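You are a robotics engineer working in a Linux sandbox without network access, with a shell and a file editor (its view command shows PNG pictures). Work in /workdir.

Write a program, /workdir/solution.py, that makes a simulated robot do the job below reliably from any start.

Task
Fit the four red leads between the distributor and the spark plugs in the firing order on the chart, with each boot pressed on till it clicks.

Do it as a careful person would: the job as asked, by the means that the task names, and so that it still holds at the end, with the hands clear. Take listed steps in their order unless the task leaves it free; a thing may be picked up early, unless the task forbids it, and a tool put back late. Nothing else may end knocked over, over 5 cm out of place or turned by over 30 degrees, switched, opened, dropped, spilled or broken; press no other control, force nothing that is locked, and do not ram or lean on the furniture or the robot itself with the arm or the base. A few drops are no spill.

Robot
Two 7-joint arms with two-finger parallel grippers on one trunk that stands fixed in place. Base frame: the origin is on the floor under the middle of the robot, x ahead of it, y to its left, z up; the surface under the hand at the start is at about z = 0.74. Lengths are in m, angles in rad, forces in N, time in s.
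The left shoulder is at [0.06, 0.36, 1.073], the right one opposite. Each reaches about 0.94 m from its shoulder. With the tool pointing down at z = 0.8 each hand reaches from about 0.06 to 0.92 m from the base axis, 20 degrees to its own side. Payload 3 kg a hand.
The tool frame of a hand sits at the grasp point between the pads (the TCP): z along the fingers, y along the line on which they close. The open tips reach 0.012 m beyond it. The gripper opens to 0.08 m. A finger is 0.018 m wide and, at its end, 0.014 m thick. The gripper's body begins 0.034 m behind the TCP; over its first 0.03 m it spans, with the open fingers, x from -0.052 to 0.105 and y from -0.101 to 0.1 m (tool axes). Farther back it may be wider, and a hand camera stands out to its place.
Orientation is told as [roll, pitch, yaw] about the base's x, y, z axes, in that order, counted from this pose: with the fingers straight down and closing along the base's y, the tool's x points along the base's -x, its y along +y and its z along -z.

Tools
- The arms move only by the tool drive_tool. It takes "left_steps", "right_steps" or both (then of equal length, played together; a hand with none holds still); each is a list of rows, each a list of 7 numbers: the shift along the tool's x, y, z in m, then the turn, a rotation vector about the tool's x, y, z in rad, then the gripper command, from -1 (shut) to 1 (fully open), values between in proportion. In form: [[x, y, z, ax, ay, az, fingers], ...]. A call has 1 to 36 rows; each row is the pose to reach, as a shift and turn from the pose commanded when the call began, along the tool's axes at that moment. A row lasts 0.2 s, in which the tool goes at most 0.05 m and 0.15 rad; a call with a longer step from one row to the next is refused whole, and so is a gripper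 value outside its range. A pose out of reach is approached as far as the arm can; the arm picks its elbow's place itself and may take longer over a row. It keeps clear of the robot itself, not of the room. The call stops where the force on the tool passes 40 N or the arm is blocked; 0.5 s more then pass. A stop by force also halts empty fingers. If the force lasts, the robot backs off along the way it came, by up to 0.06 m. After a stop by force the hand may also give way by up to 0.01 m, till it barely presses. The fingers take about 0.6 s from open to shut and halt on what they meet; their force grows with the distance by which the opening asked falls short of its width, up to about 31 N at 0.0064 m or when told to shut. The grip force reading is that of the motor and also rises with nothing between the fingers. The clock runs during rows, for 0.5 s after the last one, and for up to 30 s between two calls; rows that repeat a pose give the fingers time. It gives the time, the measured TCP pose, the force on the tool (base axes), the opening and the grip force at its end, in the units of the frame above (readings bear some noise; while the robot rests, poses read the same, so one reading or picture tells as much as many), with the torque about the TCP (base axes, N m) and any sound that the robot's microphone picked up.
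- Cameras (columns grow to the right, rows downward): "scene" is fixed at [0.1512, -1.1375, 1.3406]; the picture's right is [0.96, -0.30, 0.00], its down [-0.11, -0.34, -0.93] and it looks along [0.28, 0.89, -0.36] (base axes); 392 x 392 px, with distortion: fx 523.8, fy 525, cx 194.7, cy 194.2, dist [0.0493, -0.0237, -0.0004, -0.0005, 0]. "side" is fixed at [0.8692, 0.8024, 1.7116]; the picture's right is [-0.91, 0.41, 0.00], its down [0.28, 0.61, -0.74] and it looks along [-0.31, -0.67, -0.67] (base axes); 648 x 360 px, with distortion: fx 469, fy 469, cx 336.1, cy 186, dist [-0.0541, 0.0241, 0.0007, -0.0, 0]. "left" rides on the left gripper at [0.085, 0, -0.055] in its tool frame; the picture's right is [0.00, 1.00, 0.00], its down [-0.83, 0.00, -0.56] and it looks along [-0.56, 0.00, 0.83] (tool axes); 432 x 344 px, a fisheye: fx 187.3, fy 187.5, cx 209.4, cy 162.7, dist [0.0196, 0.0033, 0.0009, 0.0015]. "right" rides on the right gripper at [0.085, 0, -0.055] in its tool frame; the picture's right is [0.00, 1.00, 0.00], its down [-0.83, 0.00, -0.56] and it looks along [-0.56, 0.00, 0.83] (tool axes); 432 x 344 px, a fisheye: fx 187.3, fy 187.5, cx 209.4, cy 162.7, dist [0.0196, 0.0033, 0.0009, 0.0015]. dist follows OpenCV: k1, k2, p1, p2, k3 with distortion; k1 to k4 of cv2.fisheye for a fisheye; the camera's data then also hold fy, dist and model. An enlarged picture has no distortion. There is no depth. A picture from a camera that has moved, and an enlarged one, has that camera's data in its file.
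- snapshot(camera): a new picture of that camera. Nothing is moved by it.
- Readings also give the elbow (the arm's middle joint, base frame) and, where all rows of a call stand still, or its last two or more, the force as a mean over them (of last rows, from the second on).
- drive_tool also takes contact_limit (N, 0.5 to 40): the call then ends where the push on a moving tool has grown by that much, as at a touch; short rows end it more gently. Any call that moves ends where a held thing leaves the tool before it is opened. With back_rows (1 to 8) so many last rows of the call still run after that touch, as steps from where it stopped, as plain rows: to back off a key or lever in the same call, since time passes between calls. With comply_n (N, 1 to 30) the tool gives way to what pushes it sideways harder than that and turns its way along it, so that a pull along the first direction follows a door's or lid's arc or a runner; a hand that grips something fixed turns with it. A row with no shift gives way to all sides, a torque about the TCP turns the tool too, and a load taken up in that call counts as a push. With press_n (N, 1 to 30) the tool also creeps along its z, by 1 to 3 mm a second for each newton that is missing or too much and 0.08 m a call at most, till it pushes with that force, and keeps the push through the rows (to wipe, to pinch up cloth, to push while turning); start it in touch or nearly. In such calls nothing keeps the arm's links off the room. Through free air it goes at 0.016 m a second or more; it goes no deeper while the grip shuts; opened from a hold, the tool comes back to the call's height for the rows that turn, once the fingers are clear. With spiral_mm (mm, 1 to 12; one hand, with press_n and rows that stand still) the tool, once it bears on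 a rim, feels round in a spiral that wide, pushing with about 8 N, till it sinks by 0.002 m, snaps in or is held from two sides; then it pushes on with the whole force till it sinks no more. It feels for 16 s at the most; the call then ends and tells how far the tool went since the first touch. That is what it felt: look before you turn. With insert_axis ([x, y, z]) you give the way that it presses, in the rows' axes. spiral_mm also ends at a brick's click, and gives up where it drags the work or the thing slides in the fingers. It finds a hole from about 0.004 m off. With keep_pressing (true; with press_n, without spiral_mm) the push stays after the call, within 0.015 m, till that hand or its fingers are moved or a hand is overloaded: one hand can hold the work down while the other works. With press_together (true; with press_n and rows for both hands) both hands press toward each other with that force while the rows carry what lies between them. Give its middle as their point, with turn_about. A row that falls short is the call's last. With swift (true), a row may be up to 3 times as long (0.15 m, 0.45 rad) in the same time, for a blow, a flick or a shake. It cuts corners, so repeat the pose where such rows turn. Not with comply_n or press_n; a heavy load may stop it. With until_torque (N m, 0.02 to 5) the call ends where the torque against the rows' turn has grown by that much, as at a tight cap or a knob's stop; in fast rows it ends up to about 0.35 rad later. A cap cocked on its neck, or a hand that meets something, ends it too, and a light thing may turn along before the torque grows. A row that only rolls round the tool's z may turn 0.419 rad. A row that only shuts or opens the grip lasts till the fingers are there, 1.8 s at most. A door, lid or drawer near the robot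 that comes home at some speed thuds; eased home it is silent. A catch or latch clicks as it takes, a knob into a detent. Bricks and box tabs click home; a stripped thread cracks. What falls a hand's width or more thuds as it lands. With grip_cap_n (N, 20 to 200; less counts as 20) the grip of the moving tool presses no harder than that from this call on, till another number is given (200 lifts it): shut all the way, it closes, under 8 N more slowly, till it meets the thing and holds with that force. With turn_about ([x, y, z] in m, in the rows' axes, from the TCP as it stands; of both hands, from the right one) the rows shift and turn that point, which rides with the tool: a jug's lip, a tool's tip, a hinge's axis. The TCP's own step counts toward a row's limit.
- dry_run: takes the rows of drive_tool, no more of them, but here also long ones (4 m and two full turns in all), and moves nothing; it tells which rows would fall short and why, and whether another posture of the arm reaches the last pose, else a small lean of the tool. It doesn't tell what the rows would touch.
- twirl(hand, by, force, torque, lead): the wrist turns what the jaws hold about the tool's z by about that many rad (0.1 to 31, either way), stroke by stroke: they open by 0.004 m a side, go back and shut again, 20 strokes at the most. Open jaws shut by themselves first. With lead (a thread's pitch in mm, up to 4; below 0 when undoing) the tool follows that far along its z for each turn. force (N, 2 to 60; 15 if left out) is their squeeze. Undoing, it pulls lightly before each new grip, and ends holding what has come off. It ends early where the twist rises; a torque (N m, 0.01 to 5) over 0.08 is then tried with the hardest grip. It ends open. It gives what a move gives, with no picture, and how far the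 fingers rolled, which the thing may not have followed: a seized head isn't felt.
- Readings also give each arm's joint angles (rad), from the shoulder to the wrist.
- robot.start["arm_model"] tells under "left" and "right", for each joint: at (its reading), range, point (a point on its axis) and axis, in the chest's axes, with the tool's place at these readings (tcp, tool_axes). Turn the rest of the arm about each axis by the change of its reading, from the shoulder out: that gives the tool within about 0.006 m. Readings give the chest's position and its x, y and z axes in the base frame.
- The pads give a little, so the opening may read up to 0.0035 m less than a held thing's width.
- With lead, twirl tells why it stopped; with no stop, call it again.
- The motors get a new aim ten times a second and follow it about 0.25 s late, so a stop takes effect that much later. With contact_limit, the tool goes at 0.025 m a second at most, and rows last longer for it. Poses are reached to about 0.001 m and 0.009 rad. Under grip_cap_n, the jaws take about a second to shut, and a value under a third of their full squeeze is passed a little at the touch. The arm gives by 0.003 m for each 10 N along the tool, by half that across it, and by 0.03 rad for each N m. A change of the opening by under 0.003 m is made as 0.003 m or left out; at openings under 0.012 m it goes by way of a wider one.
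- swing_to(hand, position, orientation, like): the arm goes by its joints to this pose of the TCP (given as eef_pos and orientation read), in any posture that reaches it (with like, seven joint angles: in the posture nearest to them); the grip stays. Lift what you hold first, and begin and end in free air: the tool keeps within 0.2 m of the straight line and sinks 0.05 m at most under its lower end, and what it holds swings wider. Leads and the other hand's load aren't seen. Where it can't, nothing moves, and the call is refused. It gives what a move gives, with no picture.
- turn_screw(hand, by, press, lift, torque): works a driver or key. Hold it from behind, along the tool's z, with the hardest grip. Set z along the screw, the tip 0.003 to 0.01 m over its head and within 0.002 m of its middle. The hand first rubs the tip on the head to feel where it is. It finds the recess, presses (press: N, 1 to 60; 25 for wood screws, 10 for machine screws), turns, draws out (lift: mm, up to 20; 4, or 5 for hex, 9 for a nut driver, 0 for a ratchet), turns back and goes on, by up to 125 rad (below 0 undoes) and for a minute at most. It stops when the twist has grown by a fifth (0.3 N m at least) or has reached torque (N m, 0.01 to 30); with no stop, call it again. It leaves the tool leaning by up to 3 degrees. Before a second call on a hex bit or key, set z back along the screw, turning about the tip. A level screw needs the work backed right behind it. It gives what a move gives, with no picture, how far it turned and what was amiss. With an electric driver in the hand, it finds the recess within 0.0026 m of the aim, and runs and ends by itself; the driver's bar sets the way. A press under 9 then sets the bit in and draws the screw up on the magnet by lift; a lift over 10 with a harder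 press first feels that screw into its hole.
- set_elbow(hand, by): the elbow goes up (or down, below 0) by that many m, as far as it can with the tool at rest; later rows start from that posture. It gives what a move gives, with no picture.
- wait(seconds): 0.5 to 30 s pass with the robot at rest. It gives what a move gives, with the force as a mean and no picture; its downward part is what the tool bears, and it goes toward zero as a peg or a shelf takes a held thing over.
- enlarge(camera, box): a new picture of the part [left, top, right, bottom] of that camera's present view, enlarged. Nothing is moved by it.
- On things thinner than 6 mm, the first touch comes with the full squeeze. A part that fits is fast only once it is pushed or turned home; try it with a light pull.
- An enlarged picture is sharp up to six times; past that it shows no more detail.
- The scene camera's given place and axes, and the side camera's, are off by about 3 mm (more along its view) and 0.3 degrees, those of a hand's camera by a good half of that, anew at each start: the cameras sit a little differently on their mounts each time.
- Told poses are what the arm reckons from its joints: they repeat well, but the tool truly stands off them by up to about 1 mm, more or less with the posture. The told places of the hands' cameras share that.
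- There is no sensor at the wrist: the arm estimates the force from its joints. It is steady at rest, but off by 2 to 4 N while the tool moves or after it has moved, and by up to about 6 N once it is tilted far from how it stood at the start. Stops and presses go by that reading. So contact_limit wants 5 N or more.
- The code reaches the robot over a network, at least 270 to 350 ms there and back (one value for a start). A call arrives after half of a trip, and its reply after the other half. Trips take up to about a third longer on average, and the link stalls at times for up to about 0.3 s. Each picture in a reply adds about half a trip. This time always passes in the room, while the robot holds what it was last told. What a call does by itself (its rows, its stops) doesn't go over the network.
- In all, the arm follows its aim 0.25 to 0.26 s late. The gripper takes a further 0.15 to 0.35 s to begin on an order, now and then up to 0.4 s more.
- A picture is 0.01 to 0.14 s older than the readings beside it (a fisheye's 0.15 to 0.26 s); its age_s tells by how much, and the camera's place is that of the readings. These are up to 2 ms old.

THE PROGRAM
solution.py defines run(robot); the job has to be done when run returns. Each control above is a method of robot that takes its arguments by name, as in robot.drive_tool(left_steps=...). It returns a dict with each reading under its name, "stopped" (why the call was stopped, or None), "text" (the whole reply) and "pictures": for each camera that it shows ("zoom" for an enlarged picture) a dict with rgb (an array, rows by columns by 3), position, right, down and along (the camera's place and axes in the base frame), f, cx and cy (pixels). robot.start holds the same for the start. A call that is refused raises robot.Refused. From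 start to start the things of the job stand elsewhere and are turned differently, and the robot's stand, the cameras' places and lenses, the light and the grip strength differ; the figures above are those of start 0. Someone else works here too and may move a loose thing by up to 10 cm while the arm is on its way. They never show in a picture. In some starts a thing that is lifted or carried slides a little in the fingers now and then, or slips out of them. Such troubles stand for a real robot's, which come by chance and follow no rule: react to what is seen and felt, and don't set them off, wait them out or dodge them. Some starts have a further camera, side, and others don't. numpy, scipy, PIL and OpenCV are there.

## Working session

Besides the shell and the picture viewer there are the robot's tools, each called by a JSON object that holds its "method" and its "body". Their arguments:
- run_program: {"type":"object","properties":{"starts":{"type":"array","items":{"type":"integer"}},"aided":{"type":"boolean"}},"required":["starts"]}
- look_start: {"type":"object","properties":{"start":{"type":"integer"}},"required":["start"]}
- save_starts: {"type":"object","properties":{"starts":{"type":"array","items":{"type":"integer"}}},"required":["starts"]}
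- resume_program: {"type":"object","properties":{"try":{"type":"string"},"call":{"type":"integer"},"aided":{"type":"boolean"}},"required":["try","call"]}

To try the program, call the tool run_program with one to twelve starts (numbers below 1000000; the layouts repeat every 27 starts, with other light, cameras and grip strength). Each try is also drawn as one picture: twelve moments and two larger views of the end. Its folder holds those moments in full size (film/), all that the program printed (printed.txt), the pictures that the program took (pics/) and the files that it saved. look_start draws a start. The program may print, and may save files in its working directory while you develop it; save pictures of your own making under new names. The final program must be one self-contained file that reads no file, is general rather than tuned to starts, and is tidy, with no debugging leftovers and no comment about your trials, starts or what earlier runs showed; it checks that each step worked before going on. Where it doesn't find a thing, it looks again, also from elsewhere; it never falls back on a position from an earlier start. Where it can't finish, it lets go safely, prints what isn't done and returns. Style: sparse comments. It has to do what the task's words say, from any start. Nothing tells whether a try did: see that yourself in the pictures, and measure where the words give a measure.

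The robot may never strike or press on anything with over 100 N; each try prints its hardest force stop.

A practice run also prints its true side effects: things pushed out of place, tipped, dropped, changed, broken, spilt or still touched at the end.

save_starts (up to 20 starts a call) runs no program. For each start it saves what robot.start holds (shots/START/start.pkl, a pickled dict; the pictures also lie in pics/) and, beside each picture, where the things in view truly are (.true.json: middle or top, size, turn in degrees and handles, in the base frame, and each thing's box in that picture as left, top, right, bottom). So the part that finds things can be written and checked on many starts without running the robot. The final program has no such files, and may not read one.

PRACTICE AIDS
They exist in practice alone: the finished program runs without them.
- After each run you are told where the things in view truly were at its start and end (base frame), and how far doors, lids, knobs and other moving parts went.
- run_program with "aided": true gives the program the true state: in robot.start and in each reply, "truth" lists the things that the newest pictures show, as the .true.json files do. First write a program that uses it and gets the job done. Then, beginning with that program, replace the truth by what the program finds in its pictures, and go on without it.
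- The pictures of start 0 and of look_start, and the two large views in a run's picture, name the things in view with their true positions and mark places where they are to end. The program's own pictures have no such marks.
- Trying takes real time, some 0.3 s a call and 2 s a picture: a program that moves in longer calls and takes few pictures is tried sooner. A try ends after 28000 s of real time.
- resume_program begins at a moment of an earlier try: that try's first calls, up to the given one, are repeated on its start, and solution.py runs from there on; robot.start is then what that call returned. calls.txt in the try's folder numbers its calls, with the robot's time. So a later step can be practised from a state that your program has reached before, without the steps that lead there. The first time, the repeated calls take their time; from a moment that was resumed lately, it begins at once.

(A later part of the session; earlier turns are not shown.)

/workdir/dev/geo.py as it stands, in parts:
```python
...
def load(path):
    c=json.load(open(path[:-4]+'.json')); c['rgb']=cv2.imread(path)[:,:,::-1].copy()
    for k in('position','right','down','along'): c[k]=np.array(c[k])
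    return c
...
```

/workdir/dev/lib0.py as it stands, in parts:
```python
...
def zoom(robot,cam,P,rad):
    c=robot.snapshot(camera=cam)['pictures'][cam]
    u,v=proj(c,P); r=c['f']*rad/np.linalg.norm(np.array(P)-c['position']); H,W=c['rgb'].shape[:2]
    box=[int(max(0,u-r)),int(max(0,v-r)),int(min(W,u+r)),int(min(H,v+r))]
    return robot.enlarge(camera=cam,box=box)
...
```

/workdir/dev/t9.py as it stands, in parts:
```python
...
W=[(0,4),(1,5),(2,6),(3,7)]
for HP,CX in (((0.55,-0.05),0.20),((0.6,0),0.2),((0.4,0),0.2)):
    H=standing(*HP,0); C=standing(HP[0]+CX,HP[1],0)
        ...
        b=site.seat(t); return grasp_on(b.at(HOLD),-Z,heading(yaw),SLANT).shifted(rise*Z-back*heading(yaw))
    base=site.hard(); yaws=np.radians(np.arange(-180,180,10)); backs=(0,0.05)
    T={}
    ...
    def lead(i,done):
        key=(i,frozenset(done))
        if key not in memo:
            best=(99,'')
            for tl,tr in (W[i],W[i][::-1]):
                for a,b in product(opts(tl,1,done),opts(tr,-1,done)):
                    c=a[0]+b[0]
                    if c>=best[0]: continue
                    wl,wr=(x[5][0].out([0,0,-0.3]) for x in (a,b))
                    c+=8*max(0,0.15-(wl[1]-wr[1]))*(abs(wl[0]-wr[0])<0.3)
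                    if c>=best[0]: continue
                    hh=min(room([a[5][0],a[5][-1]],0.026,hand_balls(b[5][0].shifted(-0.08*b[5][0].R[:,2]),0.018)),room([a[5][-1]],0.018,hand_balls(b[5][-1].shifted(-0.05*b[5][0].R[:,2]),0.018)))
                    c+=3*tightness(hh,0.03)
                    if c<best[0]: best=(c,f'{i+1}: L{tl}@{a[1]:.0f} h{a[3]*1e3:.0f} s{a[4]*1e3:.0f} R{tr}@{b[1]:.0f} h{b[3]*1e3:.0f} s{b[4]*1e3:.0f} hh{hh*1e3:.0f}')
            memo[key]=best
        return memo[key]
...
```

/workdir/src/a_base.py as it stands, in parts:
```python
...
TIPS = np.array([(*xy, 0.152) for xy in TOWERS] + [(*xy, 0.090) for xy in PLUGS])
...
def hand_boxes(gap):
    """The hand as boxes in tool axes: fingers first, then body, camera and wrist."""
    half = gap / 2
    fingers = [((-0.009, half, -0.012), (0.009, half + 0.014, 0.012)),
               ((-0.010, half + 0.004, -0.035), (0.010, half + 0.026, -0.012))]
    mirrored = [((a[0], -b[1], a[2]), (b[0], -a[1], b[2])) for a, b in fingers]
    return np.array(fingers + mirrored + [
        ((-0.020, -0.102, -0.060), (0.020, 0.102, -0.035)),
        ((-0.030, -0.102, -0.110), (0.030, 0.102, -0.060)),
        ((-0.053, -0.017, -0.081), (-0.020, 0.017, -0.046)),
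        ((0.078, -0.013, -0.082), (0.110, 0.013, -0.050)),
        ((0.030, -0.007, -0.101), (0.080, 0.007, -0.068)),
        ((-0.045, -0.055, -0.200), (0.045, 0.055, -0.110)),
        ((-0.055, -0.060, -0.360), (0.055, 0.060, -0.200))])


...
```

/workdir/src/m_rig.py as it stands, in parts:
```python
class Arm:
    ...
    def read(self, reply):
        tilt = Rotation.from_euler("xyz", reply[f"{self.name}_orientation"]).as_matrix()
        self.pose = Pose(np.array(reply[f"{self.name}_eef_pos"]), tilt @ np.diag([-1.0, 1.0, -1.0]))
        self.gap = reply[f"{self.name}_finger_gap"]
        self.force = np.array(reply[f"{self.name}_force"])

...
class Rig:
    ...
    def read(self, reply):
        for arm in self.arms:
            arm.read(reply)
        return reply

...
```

View /workdir/dev/m1.png

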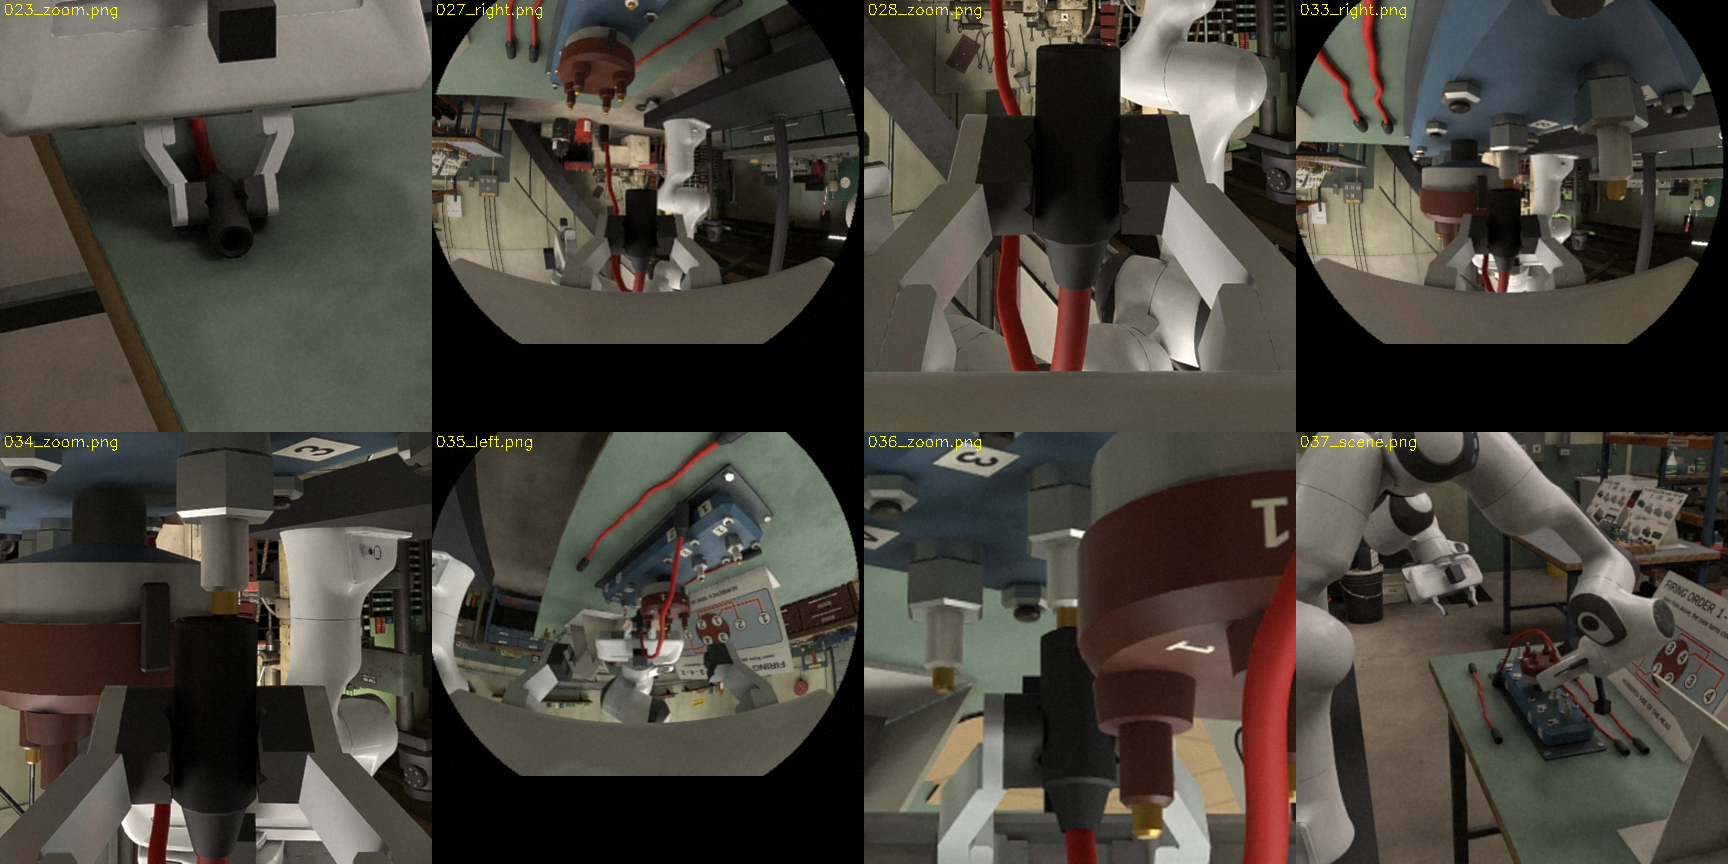

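```bash
cd /workdir; python3 - <<'E'
import re
p='src/a_base.py'; s=open(p).read()
s=s.replace("""               ((-0.010, half + 0.004, -0.035), (0.010, half + 0.026, -0.012))]""","""               ((-0.010, half + 0.004, -0.019), (0.010, half + 0.020, -0.012)),
               ((-0.010, half + 0.010, -0.035), (0.010, half + 0.026, -0.019))]""")
open(p,'w').write(s)
p='dev/t9.py'; s=open(p).read()
s=s.replace("for tl,tr in (W[i],W[i][::-1]):","for tl,tr in [sorted(W[i],key=lambda t:-TIPS[t,1])]:").replace("np.arange(-180,180,10)","np.arange(-180,180,5)").replace("backs=(0,0.05)","backs=(0,)").replace("((0.6,0),0.2),((0.4,0),0.2)","((0.6,0),0.2)").replace("res[:4]","res[:9]")
open(p,'w').write(s)
E
cd dev; time python3 t9.py
```

```text
(0.55, -0.05)
2.9 3: L2@90 h8 s50 R6@90 h8 s50 hh50 | 4: L3@-5 h8 s-9 R7@140 h8 s33 hh50 | 2: L5@90 h8 s46 R1@5 h8 s11 hh50 | 1: L4@140 h8 s33 R0@-5 h8 s-7 hh50
3.1 4: L3@90 h8 s50 R7@40 h8 s50 hh50 | 3: L2@90 h8 s30 R6@15 h6 s-7 hh45 | 2: L5@90 h8 s46 R1@5 h8 s11 hh50 | 1: L4@140 h8 s33 R0@-5 h8 s-7 hh50
4.3 3: L2@90 h8 s50 R6@90 h8 s50 hh50 | 4: L3@-5 h8 s-9 R7@140 h8 s33 hh50 | 1: L4@140 h8 s50 R0@15 h8 s12 hh50 | 2: L5@165 h4 s-7 R1@5 h8 s11 hh50
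4.4 4: L3@90 h8 s50 R7@40 h8 s50 hh50 | 3: L2@90 h8 s30 R6@15 h6 s-7 hh45 | 1: L4@140 h8 s50 R0@15 h8 s12 hh50 | 2: L5@165 h4 s-7 R1@5 h8 s11 hh50
4.6 4: L3@90 h8 s50 R7@40 h8 s50 hh50 | 2: L5@90 h8 s50 R1@15 h8 s13 hh50 | 3: L2@140 h8 s-3 R6@15 h4 s-7 hh50 | 1: L4@140 h8 s33 R0@-5 h8 s-7 hh50
5.2 4: L3@90 h8 s50 R7@40 h8 s50 hh50 | 2: L5@90 h8 s50 R1@15 h8 s13 hh50 | 1: L4@140 h8 s33 R0@-5 h8 s-7 hh50 | 3: L2@140 h8 s-14 R6@15 h4 s-7 hh50
5.2 3: L2@90 h8 s50 R6@90 h8 s50 hh50 | 1: L4@140 h8 s50 R0@15 h8 s12 hh50 | 4: L3@-30 h5 s-16 R7@140 h8 s33 hh33 | 2: L5@165 h4 s-7 R1@5 h8 s11 hh50
5.7 4: L3@90 h8 s50 R7@40 h8 s50 hh50 | 1: L4@140 h8 s50 R0@20 h8 s12 hh50 | 3: L2@140 h8 s-14 R6@15 h6 s-7 hh50 | 2: L5@165 h4 s-7 R1@5 h8 s11 hh50
5.7 4: L3@90 h8 s50 R7@40 h8 s50 hh50 | 1: L4@140 h8 s50 R0@20 h8 s12 hh50 | 2: L5@165 h6 s-7 R1@10 h7 s13 hh50 | 3: L2@140 h8 s-14 R6@15 h4 s-7 hh50
(0.6, 0)
2.9 3: L2@90 h8 s50 R6@90 h8 s50 hh50 | 4: L3@-5 h8 s-9 R7@140 h8 s33 hh50 | 2: L5@90 h8 s46 R1@5 h8 s11 hh50 | 1: L4@140 h8 s33 R0@-5 h8 s-7 hh50
3.1 4: L3@90 h8 s50 R7@40 h8 s50 hh50 | 3: L2@90 h8 s30 R6@15 h6 s-7 hh45 | 2: L5@90 h8 s46 R1@5 h8 s11 hh50 | 1: L4@140 h8 s33 R0@-5 h8 s-7 hh50
4.7 3: L2@90 h8 s50 R6@90 h8 s50 hh50 | 4: L3@-5 h8 s-9 R7@140 h8 s33 hh50 | 1: L4@140 h8 s50 R0@15 h8 s12 hh50 | 2: L5@165 h4 s-7 R1@5 h8 s11 hh50
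4.8 4: L3@90 h8 s50 R7@40 h8 s50 hh50 | 3: L2@90 h8 s30 R6@15 h6 s-7 hh45 | 1: L4@140 h8 s50 R0@15 h8 s12 hh50 | 2: L5@165 h4 s-7 R1@5 h8 s11 hh50
4.9 4: L3@90 h8 s50 R7@40 h8 s50 hh50 | 2: L5@90 h8 s50 R1@15 h8 s13 hh50 | 3: L2@130 h8 s-8 R6@15 h4 s-7 hh50 | 1: L4@140 h8 s33 R0@-5 h8 s-7 hh50
5.5 4: L3@90 h8 s50 R7@40 h8 s50 hh50 | 2: L5@90 h8 s50 R1@15 h8 s13 hh50 | 1: L4@140 h8 s33 R0@-5 h8 s-7 hh50 | 3: L2@135 h8 s-16 R6@15 h4 s-7 hh50
5.6 3: L2@90 h8 s50 R6@90 h8 s50 hh50 | 1: L4@140 h8 s50 R0@15 h8 s12 hh50 | 4: L3@-30 h5 s-16 R7@140 h8 s33 hh33 | 2: L5@165 h4 s-7 R1@5 h8 s11 hh50
6.4 4: L3@90 h8 s50 R7@40 h8 s50 hh50 | 1: L4@140 h8 s50 R0@20 h8 s12 hh50 | 3: L2@135 h8 s-16 R6@15 h6 s-7 hh50 | 2: L5@165 h4 s-7 R1@5 h8 s11 hh50
6.4 4: L3@90 h8 s50 R7@40 h8 s50 hh50 | 1: L4@140 h8 s50 R0@20 h8 s12 hh50 | 2: L5@165 h6 s-7 R1@10 h7 s13 hh50 | 3: L2@135 h8 s-16 R6@15 h4 s-7 hh50
real	0m13.672s
user	0m13.761s
sys	0m0.064s
```

```bash
cd /workdir; cat dev/t4.py; python3 - <<'E'
import json,cv2,glob
for f in ['runs/013_start0/pics','runs/007_start0/pics']:
    for p in sorted(glob.glob(f+'/*zoom.png'))[:4]:
        j=json.load(open(p[:-4]+'.json')); print(p,cv2.imread(p).shape,{k:v for k,v in j.items() if k in('f','cx','cy','camera','age_s','box')})
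print(j)
E
grep -n "press_n\|spiral" dev/e*.py | head; sed -n 1,40p runs/011_start0/calls.txt | cut -c1-220 | tail -12
```

```text
from L import *
allT=[]; heads={}; charts={}
for k in KS:
    V=surveyviews(k)
    t=time.time()
    rough=find_head([V['oL'],V['oR']])
    zs=[V[n] for n in ('hL','hR','zL','zR')]
    H=fit_head(zs,rough); t1=time.time()
    T=[];cnt=[]
    for p in H.out(TIPS-BRASS_DROP*Z):
        o=[]
        for v in zs:
            d,i=v.brass_spots.query(v.project(p))
            if d/v.scale(p)<0.005: o.append((v,v.brass_spots.data[i]))
        T.append(H.into(tri(o)) if len(o)>2 else np.full(3,np.nan)); cnt.append(len(o))
    allT.append(T); heads[k]=H
    c=find_chart([V['oL'],V['oR']],[H.p[0]+0.25,H.p[1],0],[0.15,0.25,0.4]); t2=time.time()
    tc=[b for b in truthof(k) if 'chart' in b['name']]
    err=None
    if tc:
        S=standing(*tc[0]['centre'][:2],np.radians(tc[0]['yaw']+90)); err=c-[*S.out([-0.0965,0,0])[:2],np.radians(tc[0]['yaw']+90)]
    charts[k]=c
    print(k,H.p[:2],round(np.arctan2(H.R[1,0],H.R[0,0]),3),cnt,'chart',c,err,read_chart([V['cL'],V['cR']],standing(*c)),round(t1-t,1),round(t2-t1,1))
print(np.nanmean(allT,0),np.nanstd(allT,0))
pickle.dump((({k:(h.p,h.R) for k,h in heads.items()}),charts),open('heads.pkl','wb'))
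mont([np.where(V[n].hidden[...,None]>0,bgr(V[n])//2+np.uint8([60,0,60]),bgr(V[n])) for n in ('oL','cL','zL')],3,'m1.png')
runs/013_start0/pics/004_zoom.png (432, 432, 3) {'f': 376.5, 'cx': 426.0, 'cy': 145.9, 'age_s': 0.226}
runs/013_start0/pics/005_zoom.png (432, 432, 3) {'f': 395.2, 'cx': 499.4, 'cy': 319.5, 'age_s': 0.202}
runs/013_start0/pics/006_zoom.png (432, 432, 3) {'f': 396.0, 'cx': 74.0, 'cy': 145.5, 'age_s': 0.175}
runs/013_start0/pics/007_zoom.png (432, 432, 3) {'f': 402.4, 'cx': 27.0, 'cy': 317.8, 'age_s': 0.185}
runs/007_start0/pics/013_zoom.png (432, 432, 3) {'f': 1096.3, 'cx': -61.9, 'cy': -263.9, 'age_s': 0.195}
runs/007_start0/pics/021_zoom.png (432, 432, 3) {'f': 534.9, 'cx': 217.3, 'cy': -12.4, 'age_s': 0.187}
runs/007_start0/pics/023_zoom.png (392, 392, 3) {'f': 1940.7, 'cx': 128.2, 'cy': -342.5, 'age_s': 0.02}
runs/007_start0/pics/028_zoom.png (432, 432, 3) {'f': 485.8, 'cx': 213.7, 'cy': -24.3, 'age_s': 0.206}
{'position': [0.5982, -0.2326, 0.9676], 'right': [-0.8667, -0.4989, 0.0003], 'down': [-0.0337, 0.0591, 0.9977], 'along': [-0.4978, 0.8646, -0.0681], 'f': 485.8, 'cx': 213.7, 'cy': -24.3, 'age_s': 0.206}
dev/e7.py:17:            if m==0: r=rows(dict(press_n=12,spiral_mm=4,insert_axis=ax))
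dev/e7.py:18:            if m==1: r=rows(dict(press_n=12,insert_axis=ax,comply_n=3),n=15)
29 46.3 s snapshot
30 48.1 s drive_tool
31 49.4 s drive_tool
32 50.6 s drive_tool
33 54.5 s drive_tool
34 54.8 s snapshot
35 56.6 s drive_tool
36 57.9 s drive_tool
37 59.4 s drive_tool
38 62.6 s drive_tool
39 62.9 s snapshot
40 64.8 s drive_tool
```

```bash
cd /workdir; cat dev/e7.py; cut -c1-420 runs/011_start0/printed.txt | head -30
```

```text
def held(robot,r):
    p=np.array(r['right_eef_pos']); b=boots(robot.snapshot(camera='right'))
    t=min(b,key=lambda t:np.linalg.norm(np.array(t['centre'])-p)); print('   boot',t['centre'],t['tilt'],t['foot_top_z'], 'rel',np.array(t['centre'])-p)
def run(robot):
    L=Arm(robot,'left'); R=Arm(robot,'right'); R.g=-1
    Ri=frame(DOWN,np.array([-1,1,0]),np.radians(38)); ax=(Ri.T@DOWN).tolist()
    P=np.array([0.5555,-0.1404,0.856])
    R.go(P+[0,0,0.04],Ri)
    def rows(kw,n=3,d=0):
        try: r=robot.drive_tool(right_steps=[[*(np.array(ax)*d*(k+1)/n),0,0,0,-1] for k in range(n)],**kw)
        except robot.Refused as e: print('refused',kw,e); return
        print(kw,d); brief(r,'right'); R.sync(r); return r
    for o in ([0.002,0],[-0.0025,0.0025],[0.003,0.003]):
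        for m in range(3):
            print('--- offset',o,'method',m)
            R.go(P+[*o,0.008],Ri); R.go(P+[*o,0.003],Ri)
            if m==0: r=rows(dict(press_n=12,spiral_mm=4,insert_axis=ax))
            if m==1: r=rows(dict(press_n=12,insert_axis=ax,comply_n=3),n=15)
            if m==2: r=rows(dict(comply_n=3),n=12,d=0.018)
            if r: held(robot,r)
            R.go(R.p+[0,0,0.022],v=0.01)
37.8 right [ 0.5556 -0.1404  0.8956] [-0.005 -0.911  2.358] F [2.5, 1.8, 0.7] T [-0.15, -0.17, 0.38] gap 0.0175 31.1 q [0.595, 0.588, -0.476, 1.84, 0.913, 1.569, -2.651] None []
--- offset [0.002, 0] method 0
39.1 right [ 0.5576 -0.1409  0.8637] [-0.004 -0.909  2.358] F [1.1, 0.1, 0.3] T [-0.11, -0.3, 0.26] gap 0.0175 30.9 q [0.574, 0.651, -0.452, 1.822, 0.93, 1.539, -2.684] None []
40.3 right [ 0.5576 -0.1408  0.8585] [-0.003 -0.911  2.356] F [0.6, -0.1, 2.2] T [-0.13, -0.32, 0.16] gap 0.0175 30.5 q [0.572, 0.661, -0.447, 1.82, 0.934, 1.534, -2.688] None []
{'press_n': 12, 'spiral_mm': 4, 'insert_axis': [0.7880107536067219, 0.0, 0.6156614753256583]} 0
46.0 right [ 0.5555 -0.1401  0.8417] [-0.005 -0.923  2.356] F [1.1, -0.2, 1.9] T [0.11, -0.1, 0.11] gap 0.0175 31.3 q [0.552, 0.691, -0.421, 1.817, 0.946, 1.52, -2.707] stopped in row 3 (right hand): it sank and bears again, or is held from two sides; the commanded pose is now the measured one ['the right tool went since the first touch: [-0.0018, 0.0002, -0.0089]', 'stopped in row 3 (right hand): it sank and bears a
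   boot [0.55, -0.135, 0.84] 1 [0.816, 0.864] rel [-0.0055  0.0051 -0.0017]
48.1 right [ 0.5554 -0.1401  0.8638] [-0.005 -0.921  2.356] F [-0.3, -1.0, 1.2] T [-0.04, -0.24, -0.05] gap 0.0175 31.3 q [0.553, 0.646, -0.426, 1.827, 0.925, 1.538, -2.681] None []
--- offset [0.002, 0] method 1
49.4 right [ 0.5575 -0.1407  0.8646] [ 0.    -0.908  2.351] F [0.5, -0.9, 0.5] T [-0.08, -0.25, 0.04] gap 0.0175 31.3 q [0.557, 0.642, -0.429, 1.826, 0.918, 1.529, -2.674] None []
50.6 right [ 0.5576 -0.1406  0.8592] [ 0.    -0.909  2.351] F [1.4, 0.5, 1.1] T [-0.09, -0.27, 0.21] gap 0.0175 30.8 q [0.553, 0.653, -0.424, 1.822, 0.922, 1.524, -2.679] None []
{'press_n': 12, 'insert_axis': [0.7880107536067219, 0.0, 0.6156614753256583], 'comply_n': 3} 0
54.5 right [ 0.5568 -0.1401  0.8499] [ 0.012 -0.928  2.349] F [-1.4, 0.7, 13.2] T [-0.01, -0.02, 0.25] gap 0.0175 30.9 q [0.538, 0.682, -0.41, 1.803, 0.925, 1.538, -2.686] None []
   boot [0.552, -0.135, 0.848] 1 [0.823, 0.872] rel [-0.0048  0.0051 -0.0019]
56.6 right [ 0.556  -0.1407  0.8682] [ 0.023 -0.927  2.338] F [1.3, -0.6, 0.7] T [0.12, -0.21, 0.06] gap 0.0175 31.4 q [0.538, 0.642, -0.414, 1.813, 0.906, 1.552, -2.658] None []
--- offset [0.002, 0] method 2
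57.9 right [ 0.5573 -0.1413  0.8603] [ 0.01  -0.909  2.349] F [1.3, 0.7, 1.5] T [0.0, -0.2, 0.13] gap 0.0175 30.9 q [0.541, 0.651, -0.41, 1.819, 0.908, 1.525, -2.67] None []
59.4 right [ 0.5573 -0.141   0.8549] [ 0.01  -0.909  2.349] F [1.8, 1.4, 1.7] T [-0.25, -0.36, 0.41] gap 0.0175 30.9 q [0.538, 0.66, -0.407, 1.817, 0.911, 1.52, -2.677] None []
{'comply_n': 3} 0.018
62.6 right [ 0.5574 -0.1416  0.8419] [ 0.043 -0.949  2.311] F [2.8, -1.5, 13.3] T [-0.22, -0.12, 0.42] gap 0.0175 30.8 q [0.508, 0.707, -0.386, 1.784, 0.927, 1.548, -2.67] None []
   boot [0.552, -0.136, 0.842] 7 [0.817, 0.867] rel [-0.0054  0.0056  0.0001]
64.8 right [ 0.5556 -0.1411  0.8593] [ 0.049 -0.946  2.309] F [2.0, 0.7, 1.3] T [-0.15, -0.2, 0.23] gap 0.0175 31.1 q [0.511, 0.665, -0.387, 1.801, 0.909, 1.557, -2.649] None []
--- offset [-0.0025, 0.0025] method 0
66.0 right [ 0.5512 -0.1375  0.8595] [ 0.012 -0.904  2.349] F [1.7, 0.9, 1.9] T [-0.06, -0.26, 0.21] gap 0.0175 31.0 q [0.538, 0.634, -0.391, 1.843, 0.899, 1.503, -2.667] None []
67.3 right [ 0.551  -0.1374  0.8566] [ 0.01  -0.908  2.353] F [-1.0, -0.2, 6.8] T [0.06, -0.2, 0.13] gap 0.0175 30.9 q [0.534, 0.641, -0.387, 1.84, 0.901, 1.501, -2.67] None []
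{'press_n': 12, 'spiral_mm': 4, 'insert_axis': [0.7880107536067219, 0.0, 0.6156614753256583]} 0
73.3 right [ 0.5549 -0.1416  0.8479] [-0.026 -0.897  2.367] F [1.3, -1.2, 2.2] T [0.17, -0.24, 0.01] gap 0.0175 31.3 q [0.518, 0.648, -0.377, 1.848, 0.915, 1.47, -2.697] stopped in row 3 (right hand): it sank and bears again, or is held from two sides; the commanded pose is now the measured one ['the right tool went since the first touch: [0.0035, -0.0043, -0.0087]', 'stopped in row 3 (right hand): it sank and bears 
   boot [0.55, -0.136, 0.848] 3 [0.823, 0.872] rel [-0.0049  0.0056  0.0001]
75.4 right [ 0.5546 -0.141   0.8694] [-0.026 -0.897  2.367] F [1.9, 0.0, 3.1] T [-0.15, -0.21, 0.25] gap 0.0175 31.2 q [0.52, 0.602, -0.379, 1.859, 0.897, 1.487, -2.67] None []
--- offset [-0.0025, 0.0025] method 1
```

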